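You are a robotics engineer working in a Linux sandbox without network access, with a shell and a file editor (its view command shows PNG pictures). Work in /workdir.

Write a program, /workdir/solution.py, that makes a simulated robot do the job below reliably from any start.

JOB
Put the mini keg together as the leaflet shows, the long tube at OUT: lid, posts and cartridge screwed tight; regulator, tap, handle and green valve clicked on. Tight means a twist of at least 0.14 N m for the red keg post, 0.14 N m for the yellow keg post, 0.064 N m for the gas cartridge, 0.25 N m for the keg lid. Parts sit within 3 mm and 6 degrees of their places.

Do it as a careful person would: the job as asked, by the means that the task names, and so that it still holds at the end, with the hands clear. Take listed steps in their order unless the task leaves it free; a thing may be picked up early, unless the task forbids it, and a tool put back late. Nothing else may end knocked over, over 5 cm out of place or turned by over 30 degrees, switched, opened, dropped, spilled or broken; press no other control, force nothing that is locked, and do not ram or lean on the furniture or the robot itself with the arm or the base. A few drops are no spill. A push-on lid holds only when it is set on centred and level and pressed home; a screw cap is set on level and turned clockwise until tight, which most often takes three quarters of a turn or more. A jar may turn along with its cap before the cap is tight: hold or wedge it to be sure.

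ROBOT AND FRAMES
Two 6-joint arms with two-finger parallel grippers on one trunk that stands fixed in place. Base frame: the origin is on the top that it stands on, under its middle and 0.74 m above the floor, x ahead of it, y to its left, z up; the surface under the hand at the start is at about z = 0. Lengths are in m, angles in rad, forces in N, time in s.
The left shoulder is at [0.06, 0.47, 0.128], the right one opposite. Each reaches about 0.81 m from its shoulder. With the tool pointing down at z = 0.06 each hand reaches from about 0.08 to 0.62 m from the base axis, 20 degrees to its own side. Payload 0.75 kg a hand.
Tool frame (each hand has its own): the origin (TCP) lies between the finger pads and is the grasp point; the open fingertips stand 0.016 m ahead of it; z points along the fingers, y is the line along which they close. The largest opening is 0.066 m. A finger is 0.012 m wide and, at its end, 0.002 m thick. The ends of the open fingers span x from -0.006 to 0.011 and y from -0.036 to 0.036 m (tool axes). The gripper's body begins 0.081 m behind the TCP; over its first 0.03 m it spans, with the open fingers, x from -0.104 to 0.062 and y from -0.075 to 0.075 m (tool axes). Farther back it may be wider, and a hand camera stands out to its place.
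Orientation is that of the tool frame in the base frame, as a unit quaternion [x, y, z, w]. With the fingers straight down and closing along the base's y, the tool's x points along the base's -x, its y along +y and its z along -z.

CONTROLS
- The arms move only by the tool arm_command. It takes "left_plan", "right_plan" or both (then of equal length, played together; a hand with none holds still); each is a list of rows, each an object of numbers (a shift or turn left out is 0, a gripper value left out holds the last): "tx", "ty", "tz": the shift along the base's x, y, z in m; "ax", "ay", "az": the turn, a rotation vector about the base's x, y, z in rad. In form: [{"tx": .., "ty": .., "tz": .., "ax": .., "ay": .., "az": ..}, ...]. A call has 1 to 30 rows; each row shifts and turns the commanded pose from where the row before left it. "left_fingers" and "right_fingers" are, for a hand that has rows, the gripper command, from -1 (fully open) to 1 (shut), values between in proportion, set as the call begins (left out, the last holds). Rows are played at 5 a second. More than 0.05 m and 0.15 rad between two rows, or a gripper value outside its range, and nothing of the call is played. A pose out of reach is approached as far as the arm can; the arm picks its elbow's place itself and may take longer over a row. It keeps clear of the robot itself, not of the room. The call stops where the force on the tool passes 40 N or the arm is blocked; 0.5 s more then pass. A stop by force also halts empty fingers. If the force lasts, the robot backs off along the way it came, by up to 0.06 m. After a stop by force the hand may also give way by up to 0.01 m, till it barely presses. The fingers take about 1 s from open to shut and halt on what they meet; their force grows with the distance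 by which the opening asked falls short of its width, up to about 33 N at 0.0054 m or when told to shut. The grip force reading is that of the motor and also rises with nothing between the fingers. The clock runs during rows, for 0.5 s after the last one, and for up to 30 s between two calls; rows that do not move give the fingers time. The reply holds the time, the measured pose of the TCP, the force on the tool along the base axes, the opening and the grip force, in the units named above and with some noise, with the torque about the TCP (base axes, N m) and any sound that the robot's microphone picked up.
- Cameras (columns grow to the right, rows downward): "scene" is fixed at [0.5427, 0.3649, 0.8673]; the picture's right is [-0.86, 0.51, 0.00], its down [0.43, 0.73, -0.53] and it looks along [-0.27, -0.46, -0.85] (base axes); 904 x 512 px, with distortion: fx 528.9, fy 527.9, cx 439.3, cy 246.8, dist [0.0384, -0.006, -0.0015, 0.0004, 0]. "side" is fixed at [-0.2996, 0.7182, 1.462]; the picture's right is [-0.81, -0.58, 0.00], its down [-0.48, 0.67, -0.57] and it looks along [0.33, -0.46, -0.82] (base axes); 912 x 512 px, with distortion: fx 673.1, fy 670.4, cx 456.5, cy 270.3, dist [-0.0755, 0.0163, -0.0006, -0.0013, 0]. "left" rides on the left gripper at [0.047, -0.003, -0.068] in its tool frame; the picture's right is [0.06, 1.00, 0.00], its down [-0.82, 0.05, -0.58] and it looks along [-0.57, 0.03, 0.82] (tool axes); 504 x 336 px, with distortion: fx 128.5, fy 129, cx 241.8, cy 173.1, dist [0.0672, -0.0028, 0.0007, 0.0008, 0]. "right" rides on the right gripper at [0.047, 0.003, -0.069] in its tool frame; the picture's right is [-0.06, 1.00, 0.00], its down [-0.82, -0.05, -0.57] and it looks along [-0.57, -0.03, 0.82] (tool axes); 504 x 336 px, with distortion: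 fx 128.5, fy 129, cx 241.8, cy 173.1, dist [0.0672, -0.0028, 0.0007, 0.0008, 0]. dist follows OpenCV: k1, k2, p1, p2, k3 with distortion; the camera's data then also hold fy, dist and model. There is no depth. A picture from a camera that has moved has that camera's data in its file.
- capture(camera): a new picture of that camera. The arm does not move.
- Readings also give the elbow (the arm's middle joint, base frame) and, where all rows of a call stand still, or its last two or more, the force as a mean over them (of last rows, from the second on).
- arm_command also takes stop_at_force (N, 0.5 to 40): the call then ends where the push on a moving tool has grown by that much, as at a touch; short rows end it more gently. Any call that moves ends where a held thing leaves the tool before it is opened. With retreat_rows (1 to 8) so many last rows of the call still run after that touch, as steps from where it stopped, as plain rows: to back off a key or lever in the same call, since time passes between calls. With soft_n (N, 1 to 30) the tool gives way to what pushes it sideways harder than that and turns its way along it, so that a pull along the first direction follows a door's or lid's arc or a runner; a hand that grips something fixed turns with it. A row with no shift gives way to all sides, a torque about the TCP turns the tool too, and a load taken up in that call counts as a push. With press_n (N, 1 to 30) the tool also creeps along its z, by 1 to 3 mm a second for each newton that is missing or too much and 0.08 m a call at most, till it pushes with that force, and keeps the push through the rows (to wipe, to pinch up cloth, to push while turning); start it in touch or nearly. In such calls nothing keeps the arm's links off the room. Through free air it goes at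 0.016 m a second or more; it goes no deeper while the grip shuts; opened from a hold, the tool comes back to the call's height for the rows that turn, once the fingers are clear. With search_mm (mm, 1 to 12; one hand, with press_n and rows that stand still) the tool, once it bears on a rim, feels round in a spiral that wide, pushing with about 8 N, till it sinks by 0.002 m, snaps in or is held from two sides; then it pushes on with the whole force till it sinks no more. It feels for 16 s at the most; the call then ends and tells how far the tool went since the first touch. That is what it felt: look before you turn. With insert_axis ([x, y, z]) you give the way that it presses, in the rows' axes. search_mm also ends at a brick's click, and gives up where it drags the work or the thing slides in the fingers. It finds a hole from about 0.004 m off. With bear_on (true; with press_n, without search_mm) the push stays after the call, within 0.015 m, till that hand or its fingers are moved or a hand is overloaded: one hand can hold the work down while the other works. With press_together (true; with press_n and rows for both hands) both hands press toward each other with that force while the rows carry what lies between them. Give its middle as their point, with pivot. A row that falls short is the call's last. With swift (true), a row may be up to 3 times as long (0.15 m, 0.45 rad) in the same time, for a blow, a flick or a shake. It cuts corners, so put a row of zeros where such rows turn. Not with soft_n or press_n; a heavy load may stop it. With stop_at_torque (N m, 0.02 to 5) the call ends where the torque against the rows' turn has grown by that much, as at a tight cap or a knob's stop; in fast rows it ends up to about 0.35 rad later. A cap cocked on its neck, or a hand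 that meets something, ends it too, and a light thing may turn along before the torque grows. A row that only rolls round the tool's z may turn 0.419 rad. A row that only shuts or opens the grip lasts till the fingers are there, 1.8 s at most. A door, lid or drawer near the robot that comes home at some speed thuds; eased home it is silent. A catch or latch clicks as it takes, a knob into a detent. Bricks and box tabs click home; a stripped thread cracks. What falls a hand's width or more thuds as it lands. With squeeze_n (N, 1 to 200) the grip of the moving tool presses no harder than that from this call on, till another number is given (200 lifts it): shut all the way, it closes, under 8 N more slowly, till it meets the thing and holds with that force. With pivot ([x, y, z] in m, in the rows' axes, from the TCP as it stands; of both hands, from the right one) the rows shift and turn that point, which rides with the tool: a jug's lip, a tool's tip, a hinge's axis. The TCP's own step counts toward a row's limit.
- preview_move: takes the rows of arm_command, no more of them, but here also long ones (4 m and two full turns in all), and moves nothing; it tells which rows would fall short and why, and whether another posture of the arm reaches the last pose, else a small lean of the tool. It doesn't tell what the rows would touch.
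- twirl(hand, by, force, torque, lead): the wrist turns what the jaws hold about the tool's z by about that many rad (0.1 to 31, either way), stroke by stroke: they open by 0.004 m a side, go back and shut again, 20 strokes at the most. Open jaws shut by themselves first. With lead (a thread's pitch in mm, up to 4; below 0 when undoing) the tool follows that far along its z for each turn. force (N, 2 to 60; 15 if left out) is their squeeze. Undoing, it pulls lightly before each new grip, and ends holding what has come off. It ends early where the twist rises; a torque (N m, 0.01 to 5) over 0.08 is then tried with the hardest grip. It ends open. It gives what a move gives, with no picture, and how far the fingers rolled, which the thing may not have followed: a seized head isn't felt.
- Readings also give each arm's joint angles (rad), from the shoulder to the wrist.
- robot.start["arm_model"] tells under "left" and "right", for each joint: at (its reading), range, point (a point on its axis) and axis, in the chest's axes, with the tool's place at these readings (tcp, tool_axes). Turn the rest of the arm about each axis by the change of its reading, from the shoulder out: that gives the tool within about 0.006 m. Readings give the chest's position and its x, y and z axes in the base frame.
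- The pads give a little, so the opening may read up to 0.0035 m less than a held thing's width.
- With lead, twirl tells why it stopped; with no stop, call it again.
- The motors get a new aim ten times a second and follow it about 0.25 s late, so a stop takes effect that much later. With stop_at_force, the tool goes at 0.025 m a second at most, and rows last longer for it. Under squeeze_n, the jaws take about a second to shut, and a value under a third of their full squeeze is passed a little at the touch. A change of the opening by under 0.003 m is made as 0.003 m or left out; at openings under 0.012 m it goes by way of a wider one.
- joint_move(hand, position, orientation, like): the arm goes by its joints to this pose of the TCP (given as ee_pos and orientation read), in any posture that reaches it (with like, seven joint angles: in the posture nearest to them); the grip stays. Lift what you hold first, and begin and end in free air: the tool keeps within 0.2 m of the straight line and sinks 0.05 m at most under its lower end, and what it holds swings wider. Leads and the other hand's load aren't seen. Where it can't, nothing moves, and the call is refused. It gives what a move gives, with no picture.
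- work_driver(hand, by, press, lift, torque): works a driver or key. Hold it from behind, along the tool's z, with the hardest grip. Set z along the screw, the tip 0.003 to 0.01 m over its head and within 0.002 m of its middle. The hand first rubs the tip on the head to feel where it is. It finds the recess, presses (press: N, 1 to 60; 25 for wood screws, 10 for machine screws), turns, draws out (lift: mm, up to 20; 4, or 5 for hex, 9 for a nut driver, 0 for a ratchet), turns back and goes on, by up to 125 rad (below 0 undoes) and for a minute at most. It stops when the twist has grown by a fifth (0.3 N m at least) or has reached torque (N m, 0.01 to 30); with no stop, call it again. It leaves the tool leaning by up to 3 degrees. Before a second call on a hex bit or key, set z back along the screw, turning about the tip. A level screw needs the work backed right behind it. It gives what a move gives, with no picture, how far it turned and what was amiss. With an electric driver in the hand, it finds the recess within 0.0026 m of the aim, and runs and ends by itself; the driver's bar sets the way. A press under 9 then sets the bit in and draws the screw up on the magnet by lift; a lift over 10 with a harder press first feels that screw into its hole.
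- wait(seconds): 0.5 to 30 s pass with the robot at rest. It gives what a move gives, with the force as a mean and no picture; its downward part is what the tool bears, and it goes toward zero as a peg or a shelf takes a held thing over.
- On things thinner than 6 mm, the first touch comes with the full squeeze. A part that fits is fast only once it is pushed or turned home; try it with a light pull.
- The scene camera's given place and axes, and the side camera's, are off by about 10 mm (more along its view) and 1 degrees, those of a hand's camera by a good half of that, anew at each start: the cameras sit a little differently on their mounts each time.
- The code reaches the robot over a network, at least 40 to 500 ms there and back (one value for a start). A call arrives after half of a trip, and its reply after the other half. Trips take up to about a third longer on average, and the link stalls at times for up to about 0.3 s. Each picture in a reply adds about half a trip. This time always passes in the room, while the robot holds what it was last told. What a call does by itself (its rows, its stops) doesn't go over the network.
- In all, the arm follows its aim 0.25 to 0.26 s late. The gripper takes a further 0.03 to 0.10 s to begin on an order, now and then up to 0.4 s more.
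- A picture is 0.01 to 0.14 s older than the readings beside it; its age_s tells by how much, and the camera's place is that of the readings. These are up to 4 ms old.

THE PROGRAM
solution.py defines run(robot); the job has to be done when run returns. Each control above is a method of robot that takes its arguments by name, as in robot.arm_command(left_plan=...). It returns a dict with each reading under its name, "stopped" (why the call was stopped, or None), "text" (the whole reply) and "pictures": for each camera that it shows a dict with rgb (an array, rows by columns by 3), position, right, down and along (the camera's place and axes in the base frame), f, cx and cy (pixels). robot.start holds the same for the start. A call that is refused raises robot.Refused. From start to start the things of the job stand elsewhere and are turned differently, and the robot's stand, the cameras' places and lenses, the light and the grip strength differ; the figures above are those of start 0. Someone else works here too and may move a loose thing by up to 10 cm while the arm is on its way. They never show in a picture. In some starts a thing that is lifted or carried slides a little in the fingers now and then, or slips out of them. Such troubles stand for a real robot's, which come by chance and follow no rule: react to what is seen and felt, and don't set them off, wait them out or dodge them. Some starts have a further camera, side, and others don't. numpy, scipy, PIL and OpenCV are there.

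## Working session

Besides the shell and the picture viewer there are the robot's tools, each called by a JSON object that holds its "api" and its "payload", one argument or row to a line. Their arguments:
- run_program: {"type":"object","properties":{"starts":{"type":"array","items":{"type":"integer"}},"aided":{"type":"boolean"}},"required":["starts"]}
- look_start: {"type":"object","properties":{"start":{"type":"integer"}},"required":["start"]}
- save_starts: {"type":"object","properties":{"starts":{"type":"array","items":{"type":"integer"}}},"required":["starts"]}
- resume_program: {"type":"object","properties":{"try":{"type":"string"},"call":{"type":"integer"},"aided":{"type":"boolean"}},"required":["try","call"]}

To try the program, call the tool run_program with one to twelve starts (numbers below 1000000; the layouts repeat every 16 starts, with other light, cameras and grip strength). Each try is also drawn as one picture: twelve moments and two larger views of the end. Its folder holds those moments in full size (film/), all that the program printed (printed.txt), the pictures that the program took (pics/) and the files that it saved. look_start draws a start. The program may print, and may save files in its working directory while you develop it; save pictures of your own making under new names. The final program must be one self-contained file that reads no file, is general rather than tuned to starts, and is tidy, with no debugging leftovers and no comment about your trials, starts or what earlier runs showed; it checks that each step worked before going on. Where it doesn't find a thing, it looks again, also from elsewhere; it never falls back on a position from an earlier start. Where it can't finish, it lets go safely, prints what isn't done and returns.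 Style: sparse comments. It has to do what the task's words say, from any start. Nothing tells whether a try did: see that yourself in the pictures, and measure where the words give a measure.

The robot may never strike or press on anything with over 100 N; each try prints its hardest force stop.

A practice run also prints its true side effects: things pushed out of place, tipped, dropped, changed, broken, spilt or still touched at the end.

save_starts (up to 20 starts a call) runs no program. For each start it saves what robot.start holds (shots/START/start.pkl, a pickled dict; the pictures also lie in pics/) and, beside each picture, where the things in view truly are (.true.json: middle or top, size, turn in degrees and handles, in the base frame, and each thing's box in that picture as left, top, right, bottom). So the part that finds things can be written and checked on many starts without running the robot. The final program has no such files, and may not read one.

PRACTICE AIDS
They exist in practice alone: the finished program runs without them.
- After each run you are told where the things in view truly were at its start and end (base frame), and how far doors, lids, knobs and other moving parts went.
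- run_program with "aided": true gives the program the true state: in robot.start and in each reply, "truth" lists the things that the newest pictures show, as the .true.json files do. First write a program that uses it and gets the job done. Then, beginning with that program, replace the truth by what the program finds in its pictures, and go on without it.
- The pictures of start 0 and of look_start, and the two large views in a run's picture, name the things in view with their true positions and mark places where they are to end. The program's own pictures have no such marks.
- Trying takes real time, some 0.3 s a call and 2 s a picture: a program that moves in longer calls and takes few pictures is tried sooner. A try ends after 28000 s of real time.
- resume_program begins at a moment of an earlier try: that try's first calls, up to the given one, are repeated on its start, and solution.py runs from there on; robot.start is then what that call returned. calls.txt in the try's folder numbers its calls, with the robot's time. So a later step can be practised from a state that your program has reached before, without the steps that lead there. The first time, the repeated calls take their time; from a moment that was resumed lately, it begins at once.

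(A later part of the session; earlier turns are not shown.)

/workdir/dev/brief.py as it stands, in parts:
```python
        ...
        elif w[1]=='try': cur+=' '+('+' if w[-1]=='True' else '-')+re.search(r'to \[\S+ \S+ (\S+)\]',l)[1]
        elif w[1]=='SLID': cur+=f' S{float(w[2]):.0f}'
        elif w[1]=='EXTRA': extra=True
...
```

```bash
cd /workdir && cat src/60_survey.py src/65_scene.py
```

```text
# ---------------------------------------------------------------- getting to know the scene

def home_angles(arm):
    return np.array([arm.facing * 0.25, -0.45, 1.75, 0., 1.55, 0.])


def park(arm):
    if effort(arm.q, home_angles(arm)) > 0.3:
        arm.travel(home_angles(arm), rest=0)


def learn_mount(arm):
    for attempt in range(4):
        picture = arm.look()
        picture.free[:] = 1
        mount, score = find_mount(picture, arm.told_mount, arm.opening)
        if score > 0.7:
            arm.seen_mount = mount
            return
        arm.travel(home_angles(arm) + [0.3 * attempt * arm.facing, 0.2, -0.1, 0, 0, 0], rest=2)
    raise Trouble(f'the {arm.side} camera does not show its fingers')


def first_sight(arm, guesses):
    for x, y in guesses:
        q, _ = viewpoints(arm, np.array([x, y, DECK * MM]), (0.19, 0.22), range(-60, 31, 15))
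        if len(q):
            arm.travel(q[np.argmin(effort(q, arm.q) + 4 * np.abs(q[:, 4] - 1.3))], rest=2)
            picture = arm.look()
            fit = spot_keg(picture)
            if fit.score > 0.35 and fit.count > 150:
                return picture, fit
    raise Trouble('the keg was not found')


def learn_arm(world, arm, sights, keg, count=10):
    """Looks at the keg from postures that lie far apart and fits the arm's errors to that."""
    arms = world.arms[:world.arms.index(arm) + 1]
    own = [sights[-1][0].q]
    calibrate(arms, sights, keg)
    for k in range(count):
        q, _ = viewpoints(arm, keg.middle, (0.14, 0.17, 0.21), range(-75, 46, 15))
        novelty = effort(q[:, None], np.array(own)).min(1)
        arm.travel(q[np.argmax(np.minimum(novelty, 0.8 + 0.5 * k) - 0.25 * effort(q, arm.q))], rest=2)
        picture = arm.look()
        own.append(picture.q)
        fits = [fit_keg(picture, keg.pose, r) for r in ((8, 6, 4, 3, 2, 1.5), (4, 3, 2, 1.5))]
        fit = max(fits + [spot_keg(picture)] if k < 4 else fits, key=lambda fit: fit.score)
        if fit.score > 0.3:
            sights.append((picture, fit))
            calibrate(arms, sights, keg)
    for k, (picture, _) in enumerate(sights):
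        picture.arm.place_camera(picture)
        sights[k] = picture, fit_keg(picture, keg.pose, (3, 2, 1.5))
    return calibrate(arms, sights, keg)


def flat_pose(T):
    return frame(turn(Z, np.arctan2(T[1, 0], T[0, 0])), T[:3, 3] * [1, 1, 0])


def get_ready(world):
    unknown = obstacle('unseen', box((0, -700, 0), (700, 700, 140)), box((480, -700, 0), (700, 700, 300)))
    world.things.append(unknown)
    for arm in world.arms:
        learn_mount(arm)
    park(world.arms[1])
    sights, keg = [], None
    for arm in world.arms:
        guesses = [keg.middle[:2]] * 2 if keg else [(0.3, -0.1), (0.3, -0.3), (0.3, 0.05)]
        sights.append(first_sight(arm, guesses))
        if keg is None:
            keg = Thing(KEG, flat_pose(sights[0][1].pose))
            world.things.append(keg)
        miss = learn_arm(world, arm, sights, keg)
        note(arm.side, 'calib', np.median(miss), miss.max(), len(miss), min(f.score for _, f in sights))
        park(arm)
    return keg, unknown


def survey(world, keg, arms, low, high, most, enough=2.2, distances=(0.26, 0.3), room=0.03):
    """Pictures of a patch of the table, taken till every spot was seen well from several places."""
    spots = grid(np.arange(low[0], high[0], 0.025), np.arange(low[1], high[1], 0.025), [0.01])
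    spots = spots[np.min([t.distance(spots) for t in world.things if t.kind.name != 'unseen'], axis=0) > 0.01]
    targets = grid(*(np.linspace(a, b, int((b - a) / 0.11) + 3)[1:-1] for a, b in zip(low, high)), [0])
    seen, pictures = np.zeros(len(spots)), []
    for arm in arms:
        park(world.other(arm))
        lens = arm.look()
        q = np.vstack([viewpoints(arm, target, distances, (-20, 0, 20), room, headings=9)[0]
                       for target in targets])
        gains = []
        for lens.pose in arm.tool(q) @ arm.mount():
            way = spots - lens.eye
            behind = KEG_BULK.hit(carry(inverse(keg.pose), lens.eye), unit(way)) < norm(way)
            gains.append((lens.shows(lens.project(spots)) & ~behind) * (0.3 / norm(way)) ** 2
                         * ramp(-unit(way)[:, 2], 0.6, 0.85))
        gains, taken = np.array(gains).reshape(-1, len(spots)), [arm.q + 9]
        own = norm(spots - arm.shoulder) < norm(spots - world.other(arm).shoulder) + 0.1
        for _ in range(most if len(q) else 0):
            want = np.maximum(enough - seen, 0) * (own | (arm is arms[-1]))
            fresh = ramp(effort(q[:, None], np.array(taken)).min(1), 0, 0.8)
            worth = np.minimum(gains, want) @ want * fresh
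            k = np.argmax(worth / (2.5 + effort(q, arm.q)))
            if worth[k] < 6:
                break
            arm.travel(q[k], rest=2)
            pictures.append(arm.look())
            seen += gains[k]
            taken.append(q[k])
        park(arm)
    return pictures


def close_views(world, point, steep=False, count=3):
    """Pictures of a point from nearby, from sides that lie apart."""
    keg, options = blockers_of(thing for thing in world.things if thing.kind is KEG), []
    for arm in world.arms:
        q, eyes = viewpoints(arm, point, (0.14, 0.17), (-45, -30, -15, 0, 15, 30), 0.02)
        free = np.array([not hidden(eye, point + ring(0.012, 5, 0.012), keg).any() for eye in eyes], bool)
        if steep:
            free &= angle_between(eyes - point, UP) < 32 * DEG
        options.append((arm, q[free], eyes[free]))
    arm, q, eyes = max(options, key=lambda o: len(o[1]) * (1.5 if effort(o[0].q, home_angles(o[0])) > 0.3 else 1))
    if steep and len(q) < count:
        return close_views(world, point)
    park(world.other(arm))
    pictures = []
    for _ in range(count if len(q) else 0):
        apart = np.min([angle_between(eyes - point, p.eye - point) for p in pictures] + [np.full(len(q), 0.8)], axis=0)
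        arm.travel(q[np.argmax(apart - 0.1 * effort(q, arm.q) - 3 * norm(eyes - point))], rest=2, opening=WIDE)
        pictures.append(arm.look())
    return pictures
# ---------------------------------------------------------------- keeping track of things

SURE, POSSIBLE, CRISP = 0.4, 0.28, 0.45
KEG_DOUBT = np.array([0.004, 0.004, 0.002, 0.01, 0.01, 0.03])


def note(*words):
    pass


def shown(name, picture, *fits):
    pass


class Scene:
    """Where the keg, the parts and everything around them are."""

    def __init__(self, world):
        self.world, self.seated, self.doubted, self.done = world, [], [], {}
        self.keg, unknown = get_ready(world)
        pictures = survey(world, self.keg, world.arms, WORK_LOW, WORK_HIGH, 10)
        world.things.append(Thing(LEAFLET, find_leaflet(pictures, self.keg).pose))
        world.things += find_other_kit(pictures)
        world.things.remove(unknown)
        ground = Ground(pictures, WORK_LOW, WORK_HIGH, keg=self.keg)
        for kind in BLOCKS:
            world.things += find_block(kind, ground, world.things)
        world.things += find_parts(PARTS, ground, world.things, 0.2)
        for part in sorted(self.loose(), key=lambda part: part.middle[1]):
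            part = self.look_near(part.kind, part.middle, part)
            if part and part.score < SURE:
                world.things.remove(part)
        for kind in self.missing():
            self.search(kind, ground)

    def missing(self):
        kinds = list(PARTS)
        for part in self.loose() + self.seated:
            kinds.remove(part.kind)
        return kinds

    def loose(self, kind=None):
        return [thing for thing in self.world.things if isinstance(thing.kind, Part)
                and thing not in self.seated and kind in (None, thing.kind)]

    def near(self, point, without=(), reach=0.15):
        return [t for t in self.world.things if t not in without and t.distance(point) < reach]

    def keg_edges(self, picture, T, without=None):
        things = [(KEG, T)] + [(part.kind, T @ part.seat) for part in self.seated if part is not without]
        blockers = [(kind.bodies, pose) for kind, pose in things] + picture.loads
        found = [edge_points(picture, kind.bodies, pose, blockers[:k] + blockers[k + 1:], 2.5 if k else 4)
                 for k, (kind, pose) in enumerate(things)]
        return np.vstack([P for P, _ in found]), np.vstack([t for _, t in found])

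    def sight_keg(self, pictures, point=KEG.middle, reach=0.02):
        """The keg's pose as the pictures show it, best near a point of the keg."""
        T = self.keg.pose
        fits = [Fit(pictures, self.keg_edges, T, point, KEG_DOUBT, reaches)
                for reaches in ((3, 2, 1.5), (8, 5, 3, 2, 1.5))]
        fit = max(fits, key=lambda fit: fit.score)
        if fit.score < 0.45:
            moves = frame(p=grid(span(reach, 0.002), span(reach, 0.002), [0]))
            T = likeliest(pictures, functools.partial(rim_of_keg, spacing=6), T, moves)[0]
            for start in likeliest(pictures, self.keg_edges, T, T @ spin(span(45, 1) * DEG) @ inverse(T), 1):
                moved = Fit(pictures, self.keg_edges, start, point, KEG_DOUBT, (3, 2, 1.5))
                fit = moved if moved.score > fit.score + 0.03 else fit
        note('keg', fit.score, fit.count, difference(self.keg.pose, fit.pose, fit.about) * 1e3)
        if fit.score < 0.22 or fit.count < 30:
            raise Trouble('the keg is not where it was')
        self.keg.pose = flat_pose(fit.pose)
        for part in self.seated:
            part.pose = self.keg.pose @ part.seat
        return fit.pose

    def register(self, pictures, point):
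        """The keg's pose in the last picture, and the pictures that show it, made to agree on it."""
        kegs = {}
        for picture in pictures:
            try:
                kegs[picture] = self.sight_keg([picture], point)
            except Trouble:
                if picture is pictures[-1]:
                    raise
        for picture, keg in kegs.items():
            picture.pose = kegs[pictures[-1]] @ inverse(keg) @ picture.pose
        return kegs[pictures[-1]], list(kegs)

    def find_keg(self, arm):
        """Looks down on the whole keg, which may have been moved."""
        park(self.world.other(arm))
        q, _ = viewpoints(arm, self.keg.middle, (0.18, 0.22), range(-45, 16, 15), 0.025)
        if len(q):
            arm.travel(q[np.argmin(effort(q, arm.q) + 2 * np.abs(q[:, 4] - 1.3))], rest=2)
        self.sight_keg([arm.look()], reach=0.11)

    def spot(self, kind, pictures, place, reach):
        """The best guesses at a part round a place: on the table, and on the keg if the place is up there."""
        known = self.world.things
        low, high = np.maximum(place[:2] - reach, WORK_LOW - 0.05), np.minimum(place[:2] + reach, WORK_HIGH + 0.05)
        found = find_parts([kind], Ground(pictures, low, high, keg=self.keg), known, POSSIBLE)
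        if place[2] > DECK * MM:
            middle = self.keg.middle[:2]
            for level, reach in ((DECK * MM, 0.085), (LID_TOP * MM, 0.03)):
                found += find_parts([kind], Ground(pictures, middle - reach, middle + reach, level), known, POSSIBLE)
        return [self.either_way(guess, pictures) for guess in found]

    def either_way(self, part, pictures):
        """A found part refitted; a slender one that lies may as well point the other way."""
        parts = [part]
        if part.kind in SLENDER and abs(part.pose[2, 2]) < 0.5:
            parts.append(Thing(part.kind, nudged(part.pose, np.r_[0, 0, 0, UP * np.pi], part.middle)))
        for part in parts:
            part.score, part.edges = refit(part, pictures, blockers_of(self.near(part.middle)))
        return max(parts, key=lambda part: part.edges)

    def look_near(self, kind, place, old=None):
        """Looks closely for a part at or near a place; what it finds replaces old."""
        for _ in range(3):
            pictures = close_views(self.world, place, place[2] > DECK * MM)
            if old:
                self.world.things.remove(old)
            if not pictures:
                return None
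            found = self.spot(kind, pictures, place, 0.04)
            if old and old.taken_from is None:
                found.append(self.either_way(Thing(kind, old.pose), pictures))
            if all(guess.score < SURE for guess in found):
                found += self.spot(kind, pictures, place, 0.14)
            guess = max(found, key=lambda guess: guess.score, default=None)
            if not guess or guess.score < POSSIBLE:
                note('look', kind.name, place * 1e3, 'NOTHING')
                return None
            note('look', kind.name, place * 1e3, guess.score, guess.edges, guess.middle * 1e3, guess.pose[2, 2], guess)
            shown('look', pictures[-1], (kind, guess.pose))
            self.world.things.append(guess)
            if norm((guess.middle - place)[:2]) < 0.035:
                break
            old, place = guess, guess.middle
        return guess

    def find_again(self, part):
        """Looks for a part where it was last. A poor find, or a spot that keeps failing, is dropped."""
        found = self.look_near(part.kind, part.middle, part)
        if found:
            self.doubted += [found.middle] * int(part.taken_from is None and norm(found.middle - part.middle) < 0.004)
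            if self.trust(found) < SURE:
                self.world.things.remove(found)

    def trust(self, part):
        return part.score - 0.06 * sum(norm(place - part.middle) < 0.008 for place in self.doubted)

    def search(self, kind, ground=None):
        """Looks for a part all over the table, anew unless its pictures are given, and on the keg."""
        note('SEARCH', kind.name)
        things, places, seen = self.world.things, [], []
        if not ground:
            pictures = survey(self.world, self.keg, self.world.arms, WORK_LOW, WORK_HIGH, 10)
            ground, places = Ground(pictures, WORK_LOW, WORK_HIGH, keg=self.keg), [self.keg.middle + 0.01 * UP]
        for place in [guess.middle for guess in find_parts([kind] * 4, ground, things, 0.2)] + places:
            part = self.look_near(kind, place)
            if part and self.trust(part) > SURE:
                return part
            if part:
                things.remove(part)
                seen.append(part)
        if seen:
            things.append(max(seen, key=self.trust))
            return things[-1]
```

```bash
cd /workdir && sed -i "s/cur+=f' S{float(w\[2\]):.0f}'/cur+=' S'/" dev/brief.py && python dev/brief.py 062 | cut -c1-1600; head -30 runs/062_start82/log.txt | cut -c1-220; ls runs/062_start82 runs/062_start82/pics
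```

```text
062_start80  #179| gask r2.2 +13.9 s0.65 #225| lid r0.3 S +5.5 s0.54 T6,12,S78@2.01 #327| valv rinf > !!334:something holds the hand up!! valv rinf > valv r1.6 +7.3 #407| sho l1.3 +22.6 !!447:the short tube is not in its seat!! #462| lon l4.0 +90.8 #515| popp l0.5 +0.8 s0.28 #566| popp r0.8 +0.5 s0.35 #615| s0.29 red l11.9 > red l1.2 +6.7 s0.48 T22,32,41@3.12 #769| s0.24 yel r1.7 S S +6.9 S s0.47 T11,19,47@3.02 #911| regu l19.7 > regu r2.7 +5.1 #968| tap r2.4 S S +5.5 #1008| cart r0.3 -7.7 S -7.3 S +4.1 S s0.64 T5,14,16@3.00 #1211| hand r1.6 +1.9 #1254|
062_start81  #183| gask r2.3 +14.9 s0.77 #226| lid r0.3 S +5.3 s0.53 T3,S63,77@2.05 #330| valv r10.2 > valv r1.6 +2.1 #383| sho l2.8 +22.6 #438| lon r2.7 +91.9 #498| popp r0.5 -8.2 +0.6 s0.27 #567| popp r0.1 +2.5 s0.40 #613| s0.23 red l2.3 -11.4 S +6.9 s0.58 T17,25,36@3.08 #763| s0.23 yel r8.6 > yel r1.1 S +7.3 s0.50 T6,22,28@3.04 #922| regu r6.3 S -17.1 S -18.0 +4.9 #984| tap r4.7 S +6.6 #1026| cart r0.3 +3.1 s0.68 T7,11,11@3.05 #1165| hand r7.0 S S -10.2 S -12.1 S +3.4 #1234|
062_start82 
062_start83  #176| gask r2.2 +14.7 s0.67 #216| lid r0.3 +5.5 s0.38 TS55,33,S87@2.08 #326| valv r21.9 > valv l1.8 +6.3 #385| sho l1.2 +21.6 #438| lon r2.8 -103.9 -104.6 -104.6 +94.7 #575| popp r0.4 -4.3 +2.6 s0.32 #654| popp r0.7 S -7.9 +0.7 s0.37 #726| s0.37 red l3.8 +5.9 s0.64 T11,23,28@3.00 #869| s0.23 yel r0.0 !!886:stopped in row 1 (right hand): the force on the tool passed !! s0.24 yel r0.0 S +6.7 s0.56 T10,29,32@3.00 #1036| regu l20.9 > S S regu r3.6 S +4.7 #1096| tap r1.5 S S S +5.4 #1138| cart l4.6 -8.5 +3.4 S s0.72 T9,11,23@3.06 #1281| hand r1.3 +2.8 #1321|
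062_start84  #173| gask r2.5 +14.5 s0.75 #210| lid r0.3 +5.4 s0.48 T4,48,76@2.09 #321| valv rinf > valv r1.6 S S +3.6 #376| sho r1.1 +21.5 #415| lon r1.2 -95.6 -95.9 -103.7 +91.6 #539| popp r0.3 +0.5 s0.29 #589| popp r0.1 +0.7 s0.31 #637| s0.39 red l0.4 +6.0 s0.62 T18,23,41@3.08 #781| s0.28 yel r1.9 S S +6.1 s0.58 T21,27,32@3.07 #917| regu rinf > regu r4.2 S S +5.6 #976| tap r2.2 S S -16.2 S +6.9 #1026| cart l8.0 > cart r1.6 S +3.7 s0.66 T9,13,15@3.08 #1175| hand r0.9 -9.6 +5.3 #1224|
062_start85  #175| gask r2.2 +14.8 s0.70 #214| lid r0.3 +5.6 s0.39 T6,13,S83@2.11 #315| valv r1.7 S +1.8 #344| sho l1.3 +22.1 #392| lon r4.1 -104.1 -103.1 -103.6 -103.9 -104.0 -103.2 -104.6 -106.2 -104.1 -104.5 -103.7 -103.2 !!680:the long tube does not go in!! lon r0.0 -105.1 +91.6 #762| popp r0.4 -6.4 +1.0 s0.35 #835| popp r0.7 +0.7 s0.27 #888| s0.36 red r6.3 S S +5.3 s0.66 T12,26,32@3.00 #1030| s0.32 yel r3.6 +6.3 s0.66 T16,31,33@3.07 #1167| regu l24.4 > regu r2.7 +6.6 #1230| tap r4.2 !!1244:something holds the hand up!! !!1246:something holds the hand up!! !!1248:something holds the hand up!! !!1250:something holds the hand up!! !!1252:something holds the hand up!! !!1254:something holds the hand up!! !!1256:something holds the hand up!!
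  28 right calib 1.71 2.60 11 0.53
runs/062_start82:
calls.txt
film
film.png
log.txt
pics
printed.txt
solution.py
src
tape.pkl

runs/062_start82/pics:
000_left.json
000_left.png
000_right.json
000_right.png
000_scene.json
000_scene.png
000_side.json
000_side.png
001_right.json
001_right.png
002_left.json
002_left.png
008_right.json
008_right.png
011_right.json
011_right.png
013_right.json
013_right.png
016_right.json
016_right.png
018_right.json
018_right.png
022_right.json
022_right.png
025_right.json
025_right.png
028_right.json
028_right.png
030_right.json
030_right.png
033_right.json
033_right.png
036_right.json
036_right.png
040_left.json
040_left.png
043_left.json
043_left.png
```

```bash
cd /workdir && cat src/50_find.py src/20_hand.py
```

```text
# ---------------------------------------------------------------- finding things

WORK_LOW, WORK_HIGH = np.array([0.04, -0.58]), np.array([0.63, 0.335])
GAZE = unit(np.array([-0.27, 0., 1.]))


def peaks(score, count, apart):
    """Indices of the highest places of a map that lie apart by so many cells."""
    score, found = score.copy(), []
    for _ in range(count):
        i, j = np.unravel_index(score.argmax(), score.shape)
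        found.append((i, j))
        score[max(i - apart, 0):i + apart + 1, max(j - apart, 0):j + apart + 1] = -np.inf
    return found


def disc_mean(image, inner, outer):
    r = norm(grid(span(outer, 1), span(outer, 1))).reshape(2 * round(outer) + 1, -1)
    kernel = ((r >= inner) & (r <= outer)).astype(np.float32)
    return cv2.filter2D(image.astype(np.float32), -1, kernel / kernel.sum())


def streaks(image, length):
    """Per cell: how much a map stands out along a thin bar of so many cells, at the bar's best yaw."""
    side = span(length / 2 + 5, 1)
    cells, scores = grid(side, side, [0]).reshape(len(side), -1, 3), []
    for yaw in np.arange(0, np.pi, 2 / length):
        along, across, _ = np.moveaxis(np.abs(cells @ turn(Z, yaw)), -1, 0)
        gap = np.hypot(np.maximum(along - length / 2 + 1, 0), across)
        on, off = ramp(gap, 1.5, 0.5), (gap > 2.5) & (gap < 5)
        scores.append(cv2.filter2D(image.astype(np.float32), -1, on / on.sum() - off / off.sum()))
    return np.max(scores, axis=0)


def edges_of(kind, blockers=()):
    return lambda picture, T: edge_points(picture, kind.bodies, T, blockers)


def rim_of_keg(picture, T, spacing):
    return edge_points(picture, KEG.bodies[:1], T, spacing=spacing)


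def fit_keg(picture, T, reaches):
    return Fit([picture], edges_of(KEG), T, KEG.middle, np.repeat([0.01, 0.06], 3), reaches)


def spot_keg(picture):
    """The keg in a picture whose camera may be some degrees off: by its deck, neck and labels."""
    xs, ys = np.arange(0.05, 0.65, 0.003), np.arange(-0.5, 0.35, 0.003)
    cells = np.c_[grid(xs, ys), np.full(len(xs) * len(ys), DECK * MM)].reshape(len(xs), -1, 3)
    uv = picture.project(cells)
    light, red, yellow = np.moveaxis(sample(picture.tint(), uv), -1, 0)
    grey = ramp(red + yellow, -0.2, -0.4) * ramp(light, -0.8, -0.3) * picture.shows(uv)
    hole = np.clip(disc_mean(light, 9, 14) - disc_mean(light, 0, 3.5), 0, 1.2)
    score = disc_mean(grey, 9, 24) - disc_mean(grey, 32, 38) + hole * picture.shows(uv) * 0.6
    yaws, scales = grid(np.arange(72) * 5 * DEG, np.arange(0.85, 1.2, 0.05)).T
    marks = np.vstack([(ring(4, 5) + LABEL * [side, 1, 0]) for side in (-1, 1)]
                      + [ring(1.5, 5) + [side * PORT_X, 0, 0] for side in (-1, 1)]) * MM
    fits = []
    for cell in peaks(score, 3, 12):
        spots = cells[cell] + carry(spin(yaws), marks) * scales[:, None, None]
        seen = sample(picture.tint(), picture.project(spots)).reshape(-1, 4, 5, 3).mean(2)
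        match = (np.minimum(seen[:, 0, 1], 0.3) * 3 + np.minimum(seen[:, 1, 2] - seen[:, 1, 1], 0.3)
                 - seen[:, 2:, 0].mean(1) * 0.5)
        k = match.argmax()
        for scale, yaw in grid(scales[k] * np.array([0.94, 1, 1.06]), yaws[k] + np.array([-3, 3]) * DEG):
            deck = picture.eye + (cells[cell] - picture.eye) / scale
            fits.append(fit_keg(picture, frame(turn(Z, yaw), deck - KEG.middle), (8, 6, 4, 3, 2)))
    best = max(fits, key=lambda fit: fit.score)
    return max([fit_keg(picture, best.pose, (reach, 3, 2, 1.5)) for reach in (3, 6, 9)],
               key=lambda fit: fit.score)


def calibrate(arms, sights, keg):
    """Fits the arms' errors and the keg's place to (picture, fit) pairs of the keg."""
    doubt = np.r_[0.012, 0.02, 0.02, 0.05, 0.04, 0.07, 0.002, 0.002, [1.5 * MM] * 3,
                  [0.25 * MM] * 3, [0.003] * 3]
    doubt = np.r_[0.1, 0.1, 1., np.tile(doubt, len(arms))]
    seen = np.array([inverse(picture.pose) @ fit.alone for picture, fit in sights])
    angles = np.array([picture.q for picture, _ in sights])
    owner = np.array([arms.index(picture.arm) for picture, _ in sights])
    slack = np.diag(np.repeat([0.3 * MM, 0.003], 3) ** 2)
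    roots = np.array([np.linalg.cholesky(np.linalg.inv(np.linalg.inv(fit.H + np.eye(6)) + slack)).T
                      for _, fit in sights])
    start = keg.pose

    def placed(x):
        return shift(x[0], x[1]) @ start @ spin(x[2])

    def misses(x):
        T, out = placed(x), np.zeros((len(sights), 6))
        for k, arm in enumerate(arms):
            errors, own = x[3 + 17 * k:20 + 17 * k], np.flatnonzero(owner == k)
            for i, S in zip(own, arm.tool(angles[own], errors) @ arm.mount(errors) @ seen[own]):
                out[i] = roots[i] @ difference(T, S, carry(T, KEG.middle))
        return out

    x = np.concatenate([np.zeros(3)] + [arm.errors for arm in arms])
    for _ in range(8):
        miss = misses(x)
        weight = np.repeat(1 / np.sqrt(1 + (miss ** 2).sum(1) / 25), 6)
        J = np.stack([(misses(x + 1e-4 * d) - miss).ravel() / 1e-4 for d in np.diag(doubt)], 1)
        x = x - doubt * np.linalg.solve(J.T @ (J * weight[:, None]) + np.eye(len(x)),
                                        J.T @ (weight * miss.ravel()) + x / doubt)
    for k, arm in enumerate(arms):
        arm.errors = x[3 + 17 * k:20 + 17 * k]
    keg.pose = placed(x)
    return norm(misses(x))


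def viewpoints(arm, point, distances, tilts, room=0.03, headings=18):
    """Joint angles and camera places from which the hand's camera looks at a point."""
    heading, tilt, distance = grid(np.arange(headings) * 2 * np.pi / headings, np.array(tilts) * DEG, distances).T
    T = tool_frame(np.zeros(3), heading, tilt)
    eyes = point - T[:, :3, :3] @ GAZE * distance[:, None]
    T[:, :3, 3] = eyes - T[:, :3, :3] @ arm.mount()[:3, 3]
    q = arm.solve(T)
    keep = arm.reaches(q, 0.05)
    q, eyes = q[keep], eyes[keep]
    keep = arm.room(q, ignore=[arm.world.other(arm)]) > room if len(q) else []
    return q[keep], eyes[keep]
# ---------------------------------------------------------------- the robot's shape

UPPER_ARM, FOREARM, HAND = np.array([0.05955, 0., 0.3]), 0.3, 0.1997
TOOL = np.array([[0., 0., 1.], [0., 1., 0.], [-1., 0., 0.]])
JOINT_LOW = np.array([-1.2, -1.3, 0.42, -2.9, 0.28, -2.93])
JOINT_HIGH = np.array([1.2, 1.1, 2.75, 2.9, 2.05, 2.93])
WIDE = 0.066
TIP = np.array([3., 0., 16.]) * MM

# One finger in tool axes (mm), y counted from its own tip: edges in sight, then cross-sections
# (z, least and most x, least and most y).
FINGER_EDGES = [((-1.28, 0.21, 16.), (7.23, 0.22, 16.), 5),
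                ((8.24, 1.46, 16.34), (18.85, 25., -37.54), 14),
                ((-26.39, 6.92, -52.23), (-1.53, 0.2, 16.01), 16),
                ((18.35, 7.22, -52.42), (10.09, 6.05, -43.53), 4),
                ((-19.58, 8.04, -72.), (-19.17, 7.86, -60.), 4)]
FINGER_CUTS = np.array([(16, -3, 9.3, 0.2, 2), (10, -4, 9.3, 0.8, 4.6), (-37.5, -21, 19, 5.4, 25), (-43, -23, 24.5, 6, 27),
                        (-52, -27, 24.5, 7, 28), (-58, -24, 22, 7.5, 28), (-81, -20, 18.5, 8, 28)])
# Balls (x, y, z, radius in mm) that cover the rail, the motor and both camera housings.
BODY_BALLS = np.array(
    [(0, y, -95, 18) for y in range(-60, 61, 20)] + [(0, 0, z, 36) for z in (-125, -160, -195)]
    + [(50, 0, -76, 15), (46, 0, -94, 13), (28, 0, -104, 14), (-45, 0, -135, 20)]
    + [(x, y, z, 18) for x, z in ((-74, -102), (-92, -104), (-92, -128)) for y in (-10, 10)]) * MM


def finger_corners(heights):
    z = np.array(heights, float)
    x0, x1, y0, y1 = (np.interp(-z, -FINGER_CUTS[:, 0], c) for c in FINGER_CUTS.T[1:])
    return np.vstack([np.stack([x, y, z], 1) for x in (x0, (x0 + x1) / 2, x1) for y in (y0, y1)]) * MM


def both_fingers(points, opening):
    one = points + [0, opening / 2, 0]
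    return np.vstack([one, one * [1, -1, 1]])


def hand_balls(opening):
    points = both_fingers(finger_corners((16, 10, 2, -8, -20, -37, -52, -70)), opening)
    return np.vstack([np.c_[points, np.zeros(len(points))], BODY_BALLS])


def hand_hulls(opening):
    """What the hand hides from another camera."""
    fingers = [half for heights in ((16, 10, -37.5), (-37.5, -43, -52, -81))
               for half in np.split(both_fingers(finger_corners(heights), opening), 2)]
    boxes = [((-16, 16), (-76, 76), (-110, -80)), ((-36, 62), (-30, 30), (-200, -81)), ((36, 64), (-15, 15), (-90, -62))]
    return [Hull(points, 1 * MM) for points in fingers + [grid(*box) * MM for box in boxes]]


def finger_edges(opening):
    P = np.vstack([np.linspace(a, b, n + 2)[1:-1] for a, b, n in FINGER_EDGES]) * MM
    t = np.vstack([np.tile(unit(np.subtract(b, a)), (n, 1)) for a, b, n in FINGER_EDGES])
    return both_fingers(P, opening), np.vstack([t, t * [-1, 1, -1]])


def mask_fingers(picture, tool, opening):
    picture.free[:] = 1
    for heights in (np.linspace(16, -52, 18), np.linspace(-37, -72, 12)):
        for points in np.split(both_fingers(finger_corners(heights), opening), 2):
            uv = picture.project(carry(tool, points)).round().astype(np.int32)
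            cv2.fillConvexPoly(picture.free, cv2.convexHull(uv), 0)
    picture.free = cv2.erode(picture.free, np.ones((5, 5), np.uint8))


def find_mount(picture, mount, opening):
    """Where the camera truly sits on the hand, from where it sees the fingers."""
    P, t = finger_edges(opening)

    def edges(picture, T):
        keep = picture.shows(picture.project(carry(T, P)))
        return carry(T, P[keep]), t[keep] @ T[:3, :3].T

    picture.pose = mount
    steps = grid(span(12, 2), span(12, 2), span(20, 2)) * MM @ mount[:3, :3].T
    fits = [Fit([picture], edges, T, TIP, np.repeat([5 * MM, 0.015], 3), (6, 4, 3, 2, 1.5), sign=-1)
            for T in likeliest([picture], edges, np.eye(4), frame(p=steps), sign=-1)]
    best = max(fits, key=lambda fit: fit.score)
    return inverse(best.pose) @ mount, best.score


def chain(q):
    """Tool frame, elbow and wrist, seen from the shoulder."""
    upper = turn(Z, q[..., 0]) @ turn(Y, q[..., 1])
    fore = upper @ turn(Y, q[..., 2] - np.pi / 2)
    hand = fore @ turn(X, q[..., 3]) @ turn(Y, q[..., 4]) @ turn(X, q[..., 5])
    elbow = upper @ UPPER_ARM
    wrist = elbow + fore[..., 0] * FOREARM
    return frame(hand @ TOOL, wrist + hand[..., 0] * HAND), elbow, wrist


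def unchain(T):
    """Joint angles for tool frames seen from the shoulder; nan where out of reach."""
    w = T[..., :3, 3] - T[..., :3, 2] * HAND
    upper, bend, d = norm(UPPER_ARM), np.arctan2(UPPER_ARM[0], UPPER_ARM[2]), norm(w)
    with np.errstate(invalid='ignore'):
        lift = np.arccos((upper ** 2 + d * d - FOREARM ** 2) / (2 * upper * d))
        fold = np.arccos((upper ** 2 + FOREARM ** 2 - d * d) / (2 * upper * FOREARM))
    waist = np.arctan2(w[..., 1], w[..., 0])
    shoulder = np.arctan2(norm(w[..., :2]), w[..., 2]) - lift - bend
    elbow = np.pi - fold + bend
    fore = turn(Z, waist) @ turn(Y, shoulder + elbow - np.pi / 2)
    M = np.swapaxes(fore, -1, -2) @ T[..., :3, :3] @ TOOL.T
    return np.stack([waist, shoulder, elbow, np.arctan2(M[..., 1, 0], -M[..., 2, 0]),
                     np.arccos(np.clip(M[..., 0, 0], -1, 1)),
                     np.arctan2(M[..., 0, 1], M[..., 0, 2])], -1)


def jacobian(q, point=np.zeros(3)):
    """How a point of the tool shifts, and how the tool turns, with each joint."""
    T, *moved = chain(q + np.vstack([np.zeros(6), 1e-5 * np.eye(6)]))[0]
    return np.array([difference(T, M, carry(T, point)) for M in moved]).T / 1e-5


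def weight_moments(q):
    """The arm's own weight as a moment on the shoulder and on the elbow (N m)."""
    T, elbow, wrist = chain(q)
    out = turn(Z, q[..., 0])[..., 0]
    e, w, z = ((v * out).sum(-1) for v in (elbow, wrist, T[..., :3, 2]))
    on_elbow = 14.4 * (w - e) + 0.67 * z
    return np.stack([on_elbow + 25.2 * e, on_elbow], -1)


def tool_frame(point, heading, tilt=0.):
    """The tool at a point with its camera's side facing heading; tilt leans the hand that way."""
    return frame(turn(Z, heading) @ turn(Y, tilt) @ np.diag([1., -1., -1.]), point)
```

View /workdir/runs/062_start82/pics/040_left.png

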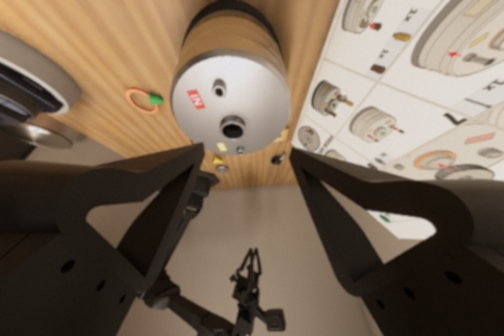

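```bash
cd /workdir && cat dev/lib.py | cut -c1-200; awk '$1>=1228' runs/062_start85/log.txt | cut -c1-260 | head -40; cat tmp/t3.py
```

```text
"""loads the concatenated sources as this module's namespace, plus drawing helpers"""
import os
os.environ.setdefault('OPENBLAS_NUM_THREADS','1')
import glob, pickle, json, time, sys
for _f in sorted(glob.glob(os.environ.get('LIBSRC','/workdir/src')+'/*.py')): exec(compile(open(_f).read(),_f,'exec'))
np.set_printoptions(precision=4, suppress=True, linewidth=170)
def montage(ims,cols,out='/workdir/tmp/a.png'):
    h=max(i.shape[0] for i in ims); w=max(i.shape[1] for i in ims)
    M=np.zeros((h*((len(ims)+cols-1)//cols),w*cols,3),np.uint8)
    for k,i in enumerate(ims): M[k//cols*h:k//cols*h+i.shape[0],k%cols*w:k%cols*w+i.shape[1]]=i
    cv2.imwrite(out,M[...,::-1])
def draw(p,uvs=(),size=400,box=None,text='',gamma=1,pad=8,rgb=None):
    """box: (x0,y0,x1,y1), 'auto' (round the first point set) or None (whole)"""
    rgb=p.rgb if rgb is None else rgb
    if isinstance(box,str):
        if len(uvs[0]): lo,hi=uvs[0].min(0),uvs[0].max(0); r=(hi-lo).max()/2+pad; c=(lo+hi)/2; box=np.r_[c-r,c+r]
        else: box=None
    if box is None: box=(0,0,rgb.shape[1],rgb.shape[0])
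    s=size/(box[2]-box[0]); A=np.array([[s,0,-box[0]*s],[0,s,-box[1]*s]],float)
    im=cv2.warpAffine(rgb,A,(size,int((box[3]-box[1])*s+.5)),flags=cv2.INTER_CUBIC)
    if gamma!=1: im=(255*(im/255.)**gamma).astype(np.uint8)
    for uv,col in zip(uvs,[(0,255,0),(255,0,255),(0,255,255),(0,0,255),(255,255,0)]*9):
        for u in np.reshape(uv,(-1,2)): cv2.circle(im,tuple(np.round(np.clip((u-box[:2])*s,-999,9999)*16).astype(int)),13,col,-1,cv2.LINE_AA,4)
    if text: cv2.putText(im,text,(3,13),0,.45,(0,0,0),3); cv2.putText(im,text,(3,13),0,.45,(255,255,255),1)
    return im
def oldpic(f):
    d=pickle.load(open(f[:-4]+'.pkl','rb')); d['rgb']=cv2.imread(f)[...,::-1].copy(); p=Picture(d); p.state=d['state']; p.truth=d['truth']; return p
class Tape:
    """records every reply for replay"""
    def __init__(s,robot):
        s.robot=robot; s.start=robot.start; s.Refused=robot.Refused; s.n=0; s.f=open('tape.pkl','wb'); pickle.dump(('start',{},robot.start),s.f); s.t0=time.time()
    def __getattr__(s,name):
        if name.startswith('__'): raise AttributeError(name)
        def call(**k):
            s.n+=1
            try: r=getattr(s.robot,name)(**k)
            except s.Refused as e:
                print('REFUSED',name,e); pickle.dump((name,k,{'refused':str(e)}),s.f); raise
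            lean=dict(r); lean['pictures']={c:{**p,'rgb':cv2.imencode('.png',p['rgb'])[1]} for c,p in (r.get('pictures') or {}).items()}
            pickle.dump((name,k,lean),s.f); s.f.flush(); s.last=r
            if r.get('truth'): s.truth=r['truth']
            if r.get('stopped'): print('  [stop]',s.n,name,r['stopped'])
            return r
        return call
def tape(run):
    f=open(f'{run}/tape.pkl','rb'); out=[]
    while True:
        try: out.append(pickle.load(f))
        except Exception: return out
def unpack(r):
    r=dict(r); r['pictures']={c:{**p,'rgb':cv2.imdecode(p['rgb'],1)} for c,p in r['pictures'].items()}; return r
class Replay:
    class Refused(Exception): pass
    def __init__(s,run,n=0): s.T=tape(run); s.start=s.T[0][2]; s.n=n
    def __getattr__(s,name):
        if name.startswith('__'): raise AttributeError(name)
        def call(**k):
            s.n+=1; n,_,r=s.T[s.n]
            assert n==name,(s.n,n,name)
            if 'refused' in r: raise s.Refused(r['refused'])
            if r.get('truth'): s.truth=r['truth']
            return unpack(r)
        return call
class _P(pickle.Pickler):
    def persistent_id(s,o):
        if isinstance(o,(Tape,Replay)): return 'robot'
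        if isinstance(o,Kind):
            for k,v in globals().items():
                if v is o: return k
    def reducer_override(s,o):
        if isinstance(o,Picture):
            d={k:v for k,v in o.__dict__.items() if k not in('cache','rgb','free')}
            return _pic,(cv2.imencode('.png',o.rgb)[1],cv2.imencode('.png',o.free)[1]),d
        return NotImplemented
def _pic(rgb,free):
    p=Picture.__new__(Picture); p.rgb=cv2.imdecode(rgb,1); p.free=cv2.imdecode(free,0); return p
def dump(o,name): _P(open(name,'wb')).dump(o)
def undump(name,robot=None):
    class U(pickle.Unpickler):
        def persistent_load(s,k): return robot if k=='robot' else globals()[k]
    return U(open(name,'rb')).load()
def truths(start):
    out={}
    for f in glob.glob(f'/workdir/shots/{start%16}/pics/*.true.json'):
        for t in json.load(open(f))['things']: out[t['name'],tuple(t['centre'])]=t
    return list(out.values())
def start_no(): return int(os.getcwd().split('start')[-1].split('_')[0])

NAMES={'lid gasket':GASKET,'keg lid':LID,'relief valve':VALVE,'short dip tube':SHORT_TUBE,'long dip tube':LONG_TUBE,'poppet valve':POPPET,'red keg post':RED_POST,'yellow keg post':YELLOW_POST,'gas reg

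# ---- debugging hooks
SHOWN=[0]; ROBOT=[None]
def note(*words):
    out=[]
    for x in words:
        if isinstance(x,np.ndarray) and x.ndim: out.append('['+' '.join(f'{v:.1f}' for v in x.ravel())+']')
        elif isinstance(x,(float,np.floating,np.ndarray)): out.append(f'{float(x):.2f}')
        else: out.append(str(x))
    open('log.txt','a').write(f'{getattr(ROBOT[0],"n",0):4} '+' '.join(out)+'\n')
def shown(name,picture,*fits):
    os.makedirs('my',exist_ok=True); SHOWN[0]+=1
    uvs=[picture.project(edge_points(picture,k.bodies,T,spacing=4)[0]) for k,T in fits]
    k,T=fits[0]; u=picture.project(carry(T,k.skin if hasattr(k,'skin') else KEG.bodies[0].corners())); lo,hi=u.min(0),u.max(0); r=max((hi-lo).max()/2+14,32); c=(lo+hi)/2; box=np.r_[c-r,c+r]
    n=getattr(ROBOT[0],"n",0)
    im=np.hstack([draw(picture,(),300,box,f'{n} {name}'),draw(picture,uvs,300,box)])
    cv2.imwrite(f'my/{n:04}_{name}.png',im[...,::-1])
def truth_of(kind,near=None):
    tr=[t for t in getattr(ROBOT[0],'truth',[]) if NAMES.get(t['name']) is kind or (kind is KEG and t['name']=='mini keg')]
    if near is not None: tr.sort(key=lambda t:norm(near-t['centre']))
    return tr[0] if tr else None
def say_truth(kind,near=None):
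    t=truth_of(kind,near); k=truth_of(KEG)
    if t and k:
        rel=turn(Z,-k['yaw']*DEG)@(np.array(t['centre'])-[*k['centre'][:2],0])
        note('TRUTH',kind.name,rel*1e3,'yaw',t['yaw'],'tilt',t['tilt'],'keg',np.array(k['centre'])*1e3,k['yaw'],k['tilt'],{a:b for a,b in t.items() if a not in('name','centre','size','yaw','tilt','box
    else: note('TRUTH none',kind.name,t)
Solid.bore=-1.
def guarded(f):
    def run(robot):
        robot=ROBOT[0]=Tape(robot)
        try: f(robot)
        except Exception as e:
            import traceback; note(traceback.format_exc()[-900:]); print('EXC',repr(e)[:150])
    return run
def resumed(robot,path):
    S=undump(path,robot); w=S['w']; w.reading=robot.start; w.robot=robot; w.tried=[]; robot.n=S['n']; return S
def said(w): return [l for l in w.reading['text'].split('\n') if not l.startswith(('left','right','clock','chest'))]
def true_pose(p):
    t=truth_of(p.kind,p.middle); return frame(p=np.r_[np.array(t['centre'])[:2]-p.middle[:2],0])@p.pose
def best_plan(w,keg,p,seat,lift=0,rise=0.02,arms=None):
    low=carry(p.pose,p.kind.skin)[:,2].min(); p.pose=shift(z=-low+(.004 if any(len(t.kind.holes) and t.distance(p.pose[:3,3]+UP*.005)<0 for t in w.things) else 0))@p.pose
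    yc=np.where(HEADINGS==0,0,0 if p.kind.round else 3.)
    plan=min([Plan(a,pick_costs(a,p),place_costs(a,p.kind,keg.pose@seat@shift(z=lift),rise,[p]),p.kind,yc) for a in arms or w.arms],key=lambda p:p.cost)
    note('====',p.kind.name,plan.arm.side,'cost',plan.cost,'lean',plan.lean/DEG,'depth',plan.depth*1e3,'at',plan.point*1e3,'yaw',plan.yaw/DEG,'low',low*1e3)
    assert np.isfinite(plan.cost); return plan
def fetch(B,p,plan,seat,height):
    arm=plan.arm; park(B.world.other(arm))
    for k in range(4):
        try:
            B.pick(p,plan); return B.hover(plan,seat,height)
        except Stopped as e:
            assert 'left the tool' in str(e)
            note('LOST'); arm.load=None; arm.set_fingers(plan.opening); arm.look(); say_truth(p.kind,p.middle); p.pose=true_pose(p)
def rel(B,arm,seat):
    D=inverse(B.keg.pose@seat)@arm.pose@arm.grip; return np.r_[D[:3,3]*1e3,rotvec(bend(UP,D[:3,2]))[:2]/DEG]
def get_plan(B,p,seat,lift=0,rise=0.02):
    w=B.world; keg=B.keg; yc=np.where(HEADINGS==0,0,0 if p.kind.round else 3.)
    places={a:place_costs(a,p.kind,keg.pose@seat@shift(z=lift),rise,[p]) for a in w.arms}
    for k in range(2):
        picks={a:pick_costs(a,p) for a in w.arms}
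        plan=cheapest(best_transfer(a,p.kind,picks[a],places[a],yc) for a in w.arms)
        note('====',p.kind.name,plan.arm.side,'cost',plan.cost,'lean',plan.lean/DEG,'depth',plan.depth*1e3,'at',plan.point*1e3,'yaw',plan.yaw/DEG)
        if plan.cost<7 or k: break
        cost,first,M=way_round(w,p,picks,places,yc); note('relay',cost,first.cost,first.arm.side,first.lean/DEG,M[:3,3]*1e3)
        if cost+2>plan.cost: break
        arm=first.arm; park(w.other(arm)); B.pick(p,first)
        goal=M@inverse(arm.grip); arm.travel(arm.solve(shift(z=.025)@goal),1); arm.slide(goal,step=.005,rest=2)
        p.pose=arm.pose@arm.grip; arm.set_fingers(first.opening); arm.load=None; arm.slide(arm.pose@shift(z=-BACK_OFF),rest=2)
    assert np.isfinite(plan.cost); return plan
Kind.holes=np.zeros((0,3)); Kind.holds=()
def upgrade(B):
    B.__class__=Bench
    for a in B.world.arms: a.plan=None
    return B
def off(arm,home): 
    D=inverse(home@arm.grip)@arm.pose@arm.grip; return np.r_[home[:3,:3]@arm.grip[:3,:3]@D[:3,3]*1e3,rotvec(bend(UP,D[:3,2]))[:2]/DEG]
Picture.hands=[]; Picture.loads=[]
1230 SAVED 10 t 2016.70
1230 ==== tap right cost 4.23 lean 60.00 depth 11.00 at [0.0 -0.0 11.0] yaw 0.00
1233 fit 0.55 0.46 [-2.6 0.7 -2.5 -0.2 -0.4 37.0]
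1235 fit 0.51 0.41 [2.1 0.3 0.4 0.2 -0.1 4.4]
1237 fit 0.50 0.39 [1.3 -1.5 2.3 0.6 0.5 -8.8]
1240 SHORT [5.0 -1.0 3.6] 13.00
1243 shut 29.50 30.00 32.90
1244 SHORT [13.3 -0.6 6.0] 13.00
1244 TROUBLE something holds the hand up
1246 SHORT [13.6 -0.6 5.7] 13.00
1246 TROUBLE something holds the hand up
1248 SHORT [14.4 -0.8 6.1] 13.00
1248 TROUBLE something holds the hand up
1250 SHORT [14.8 -0.8 5.8] 13.00
1250 TROUBLE something holds the hand up
1252 SHORT [15.0 -0.6 6.2] 13.00
1252 TROUBLE something holds the hand up
1254 SHORT [14.0 -0.8 8.2] 13.00
1254 TROUBLE something holds the hand up
1256 SHORT [12.8 -1.1 10.5] 13.00
1256 TROUBLE something holds the hand up
1258 SHORT [13.9 -0.9 8.2] 13.00
import sys; sys.path.insert(0,'/workdir/dev')
from lib import *
T=tape(glob.glob('runs/'+sys.argv[1]+'*')[0]); off=int(sys.argv[2]); side=sys.argv[5]
for n in range(int(sys.argv[3]),int(sys.argv[4])+1):
    name,k,r=T[n-off]
    rows=k.get(side+'_plan',[]); tot=np.array([[x.get(a,0) for a in('tx','ty','tz','ax','ay','az')] for x in rows]).sum(0) if rows else np.zeros(6)
    print(n,name,len(rows),(tot*1e3).round(0),'pos',np.round(np.array(r.get(side+'_ee_pos',[0]))*1e3,1),'q',np.round(np.delete(r.get(side+'_joint angles',[0]*7),2),3),'F',r.get(side+'_wrist_force'),r.get('stopped') and r['stopped'][:30])
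```

```bash
cd /workdir && python tmp/t3.py 062_start85 0 1226 1250 right | cut -c1-220
```

```text
1226 arm_command 3 [ -2.  -3.  -8. -18.   9.   3.] pos [284.4 -40.6 159. ] q [0.915 0.127 1.813 0.677 0.735 2.075] F [1.0, 4.1, 24.2] None
1227 arm_command 2 [  7.  12.  44. 101. -57. -11.] pos [284.3 -40.6 159.1] q [0.915 0.127 1.813 0.679 0.737 2.072] F [2.0, 4.4, -2.2] None
1228 arm_command 2 [-0. -0.  0.  0.  0.  2.] pos [284.3 -40.6 159.1] q [0.915 0.127 1.813 0.679 0.737 2.072] F [1.1, 1.9, -4.4] None
1229 arm_command 1 [0. 0. 0. 0. 0. 0.] pos [283.1 -39.9 159.6] q [0.916 0.127 1.813 0.681 0.738 2.072] F [-1.0, -0.8, 0.0] None
1230 arm_command 7 [ -1. -21.  24.   3.  -2.   0.] pos [283.9 -58.8 182.1] q [0.883 0.056 1.826 0.66  0.798 2.089] F [3.0, 3.6, -0.8] None
1231 arm_command 0 [0. 0. 0. 0. 0. 0.] pos [283.5 -59.8 182.5] q [0.883 0.052 1.829 0.658 0.799 2.089] F [2.3, 3.7, -1.5] None
1232 arm_command 19 [ -60. -274. -144. -131.  272.  349.] pos [ 224.9 -335.1   49.5] q [ 0.145 -0.014  2.445  0.628  1.21   1.031] F [0.4, -0.6, 0.9] None
1233 capture 0 [0. 0. 0. 0. 0. 0.] pos [0.] q [0 0 0 0 0 0] F None None
1234 arm_command 8 [-46.  -1.  -8.   1. -16.  41.] pos [ 177.9 -337.3   41.2] q [ 0.176 -0.106  2.602  0.644  1.159  0.993] F [3.3, -0.9, -1.8] None
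1235 capture 0 [0. 0. 0. 0. 0. 0.] pos [0.] q [0 0 0 0 0 0] F None None
1236 arm_command 6 [ -7.   9. -15.  -1.  12.   4.] pos [ 173.2 -327.9   28.1] q [ 0.222 -0.054  2.621  0.696  1.094  0.955] F [-0.4, -1.7, 4.4] None
1237 capture 0 [0. 0. 0. 0. 0. 0.] pos [0.] q [0 0 0 0 0 0] F None None
1238 arm_command 2 [-0. -0.  1. -1.  3.  2.] pos [ 173.2 -327.8   28.1] q [ 0.222 -0.054  2.621  0.696  1.094  0.953] F [1.4, -0.7, 3.8] None
1239 arm_command 2 [-0. -1.  1. -2.  4.  2.] pos [ 172.9 -327.7   28.1] q [ 0.222 -0.054  2.621  0.696  1.094  0.96 ] F [1.4, 0.6, 2.0] None
1240 arm_command 5 [ -2.   4.  -6.   4.  -6. -13.] pos [ 173.1 -324.6   25.6] q [ 0.23  -0.049  2.63   0.721  1.073  0.939] F [3.1, -3.6, 14.9] None
1241 arm_command 2 [-6. -0. -3. -7. 19. -6.] pos [ 173.  -324.5   25.6] q [ 0.23  -0.049  2.63   0.721  1.073  0.939] F [3.0, -3.7, 14.7] None
1242 arm_command 2 [-6. -0. -3. -7. 18. -6.] pos [ 173.  -324.4   25.6] q [ 0.23  -0.049  2.63   0.721  1.073  0.939] F [2.3, -4.2, 14.4] None
1243 arm_command 1 [ 0.  0. -0.  0.  0.  0.] pos [ 171.9 -323.3   25.3] q [ 0.236 -0.047  2.632  0.726  1.072  0.93 ] F [1.2, -0.3, 8.4] None
1244 arm_command 7 [ 19.   1.  37.  33. -63.  19.] pos [ 185.3 -324.2   56.1] q [ 0.22  -0.148  2.567  0.672  1.185  1.004] F [0.9, 1.1, -3.9] None
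1245 arm_command 2 [ 12.  -1.   5.  12. -27.  14.] pos [ 197.5 -324.8   61.5] q [ 0.206 -0.148  2.532  0.661  1.196  0.991] F [-1.9, 0.5, -1.6] None
1246 arm_command 6 [ 14.  -1.  27.   8. -41.  10.] pos [ 211.2 -325.5   87.1] q [ 0.188 -0.199  2.463  0.637  1.279  1.023] F [-0.4, 0.9, -5.0] None
1247 arm_command 2 [ 12.  -1.   4.  15. -26.  10.] pos [ 223.4 -325.7   94.1] q [ 0.178 -0.199  2.426  0.632  1.288  1.005] F [-4.2, -0.4, -0.3] None
1248 arm_command 6 [ 13.  -0.  29.  10. -48.  11.] pos [ 237.9 -326.5  120.1] q [ 0.166 -0.23   2.346  0.613  1.361  1.03 ] F [1.2, 1.5, -3.9] None
1249 arm_command 2 [ 13.  -1.   4.  10. -30.  13.] pos [ 250.7 -326.8  126.8] q [ 0.154 -0.22   2.306  0.611  1.367  1.004] F [-3.0, 0.4, -1.4] None
1250 arm_command 6 [ 13.  -1.  30.  11. -49.  13.] pos [ 265.5 -327.7  152.5] q [ 0.14  -0.232  2.217  0.604  1.431  1.018] F [1.3, 0.0, -2.8] None
```

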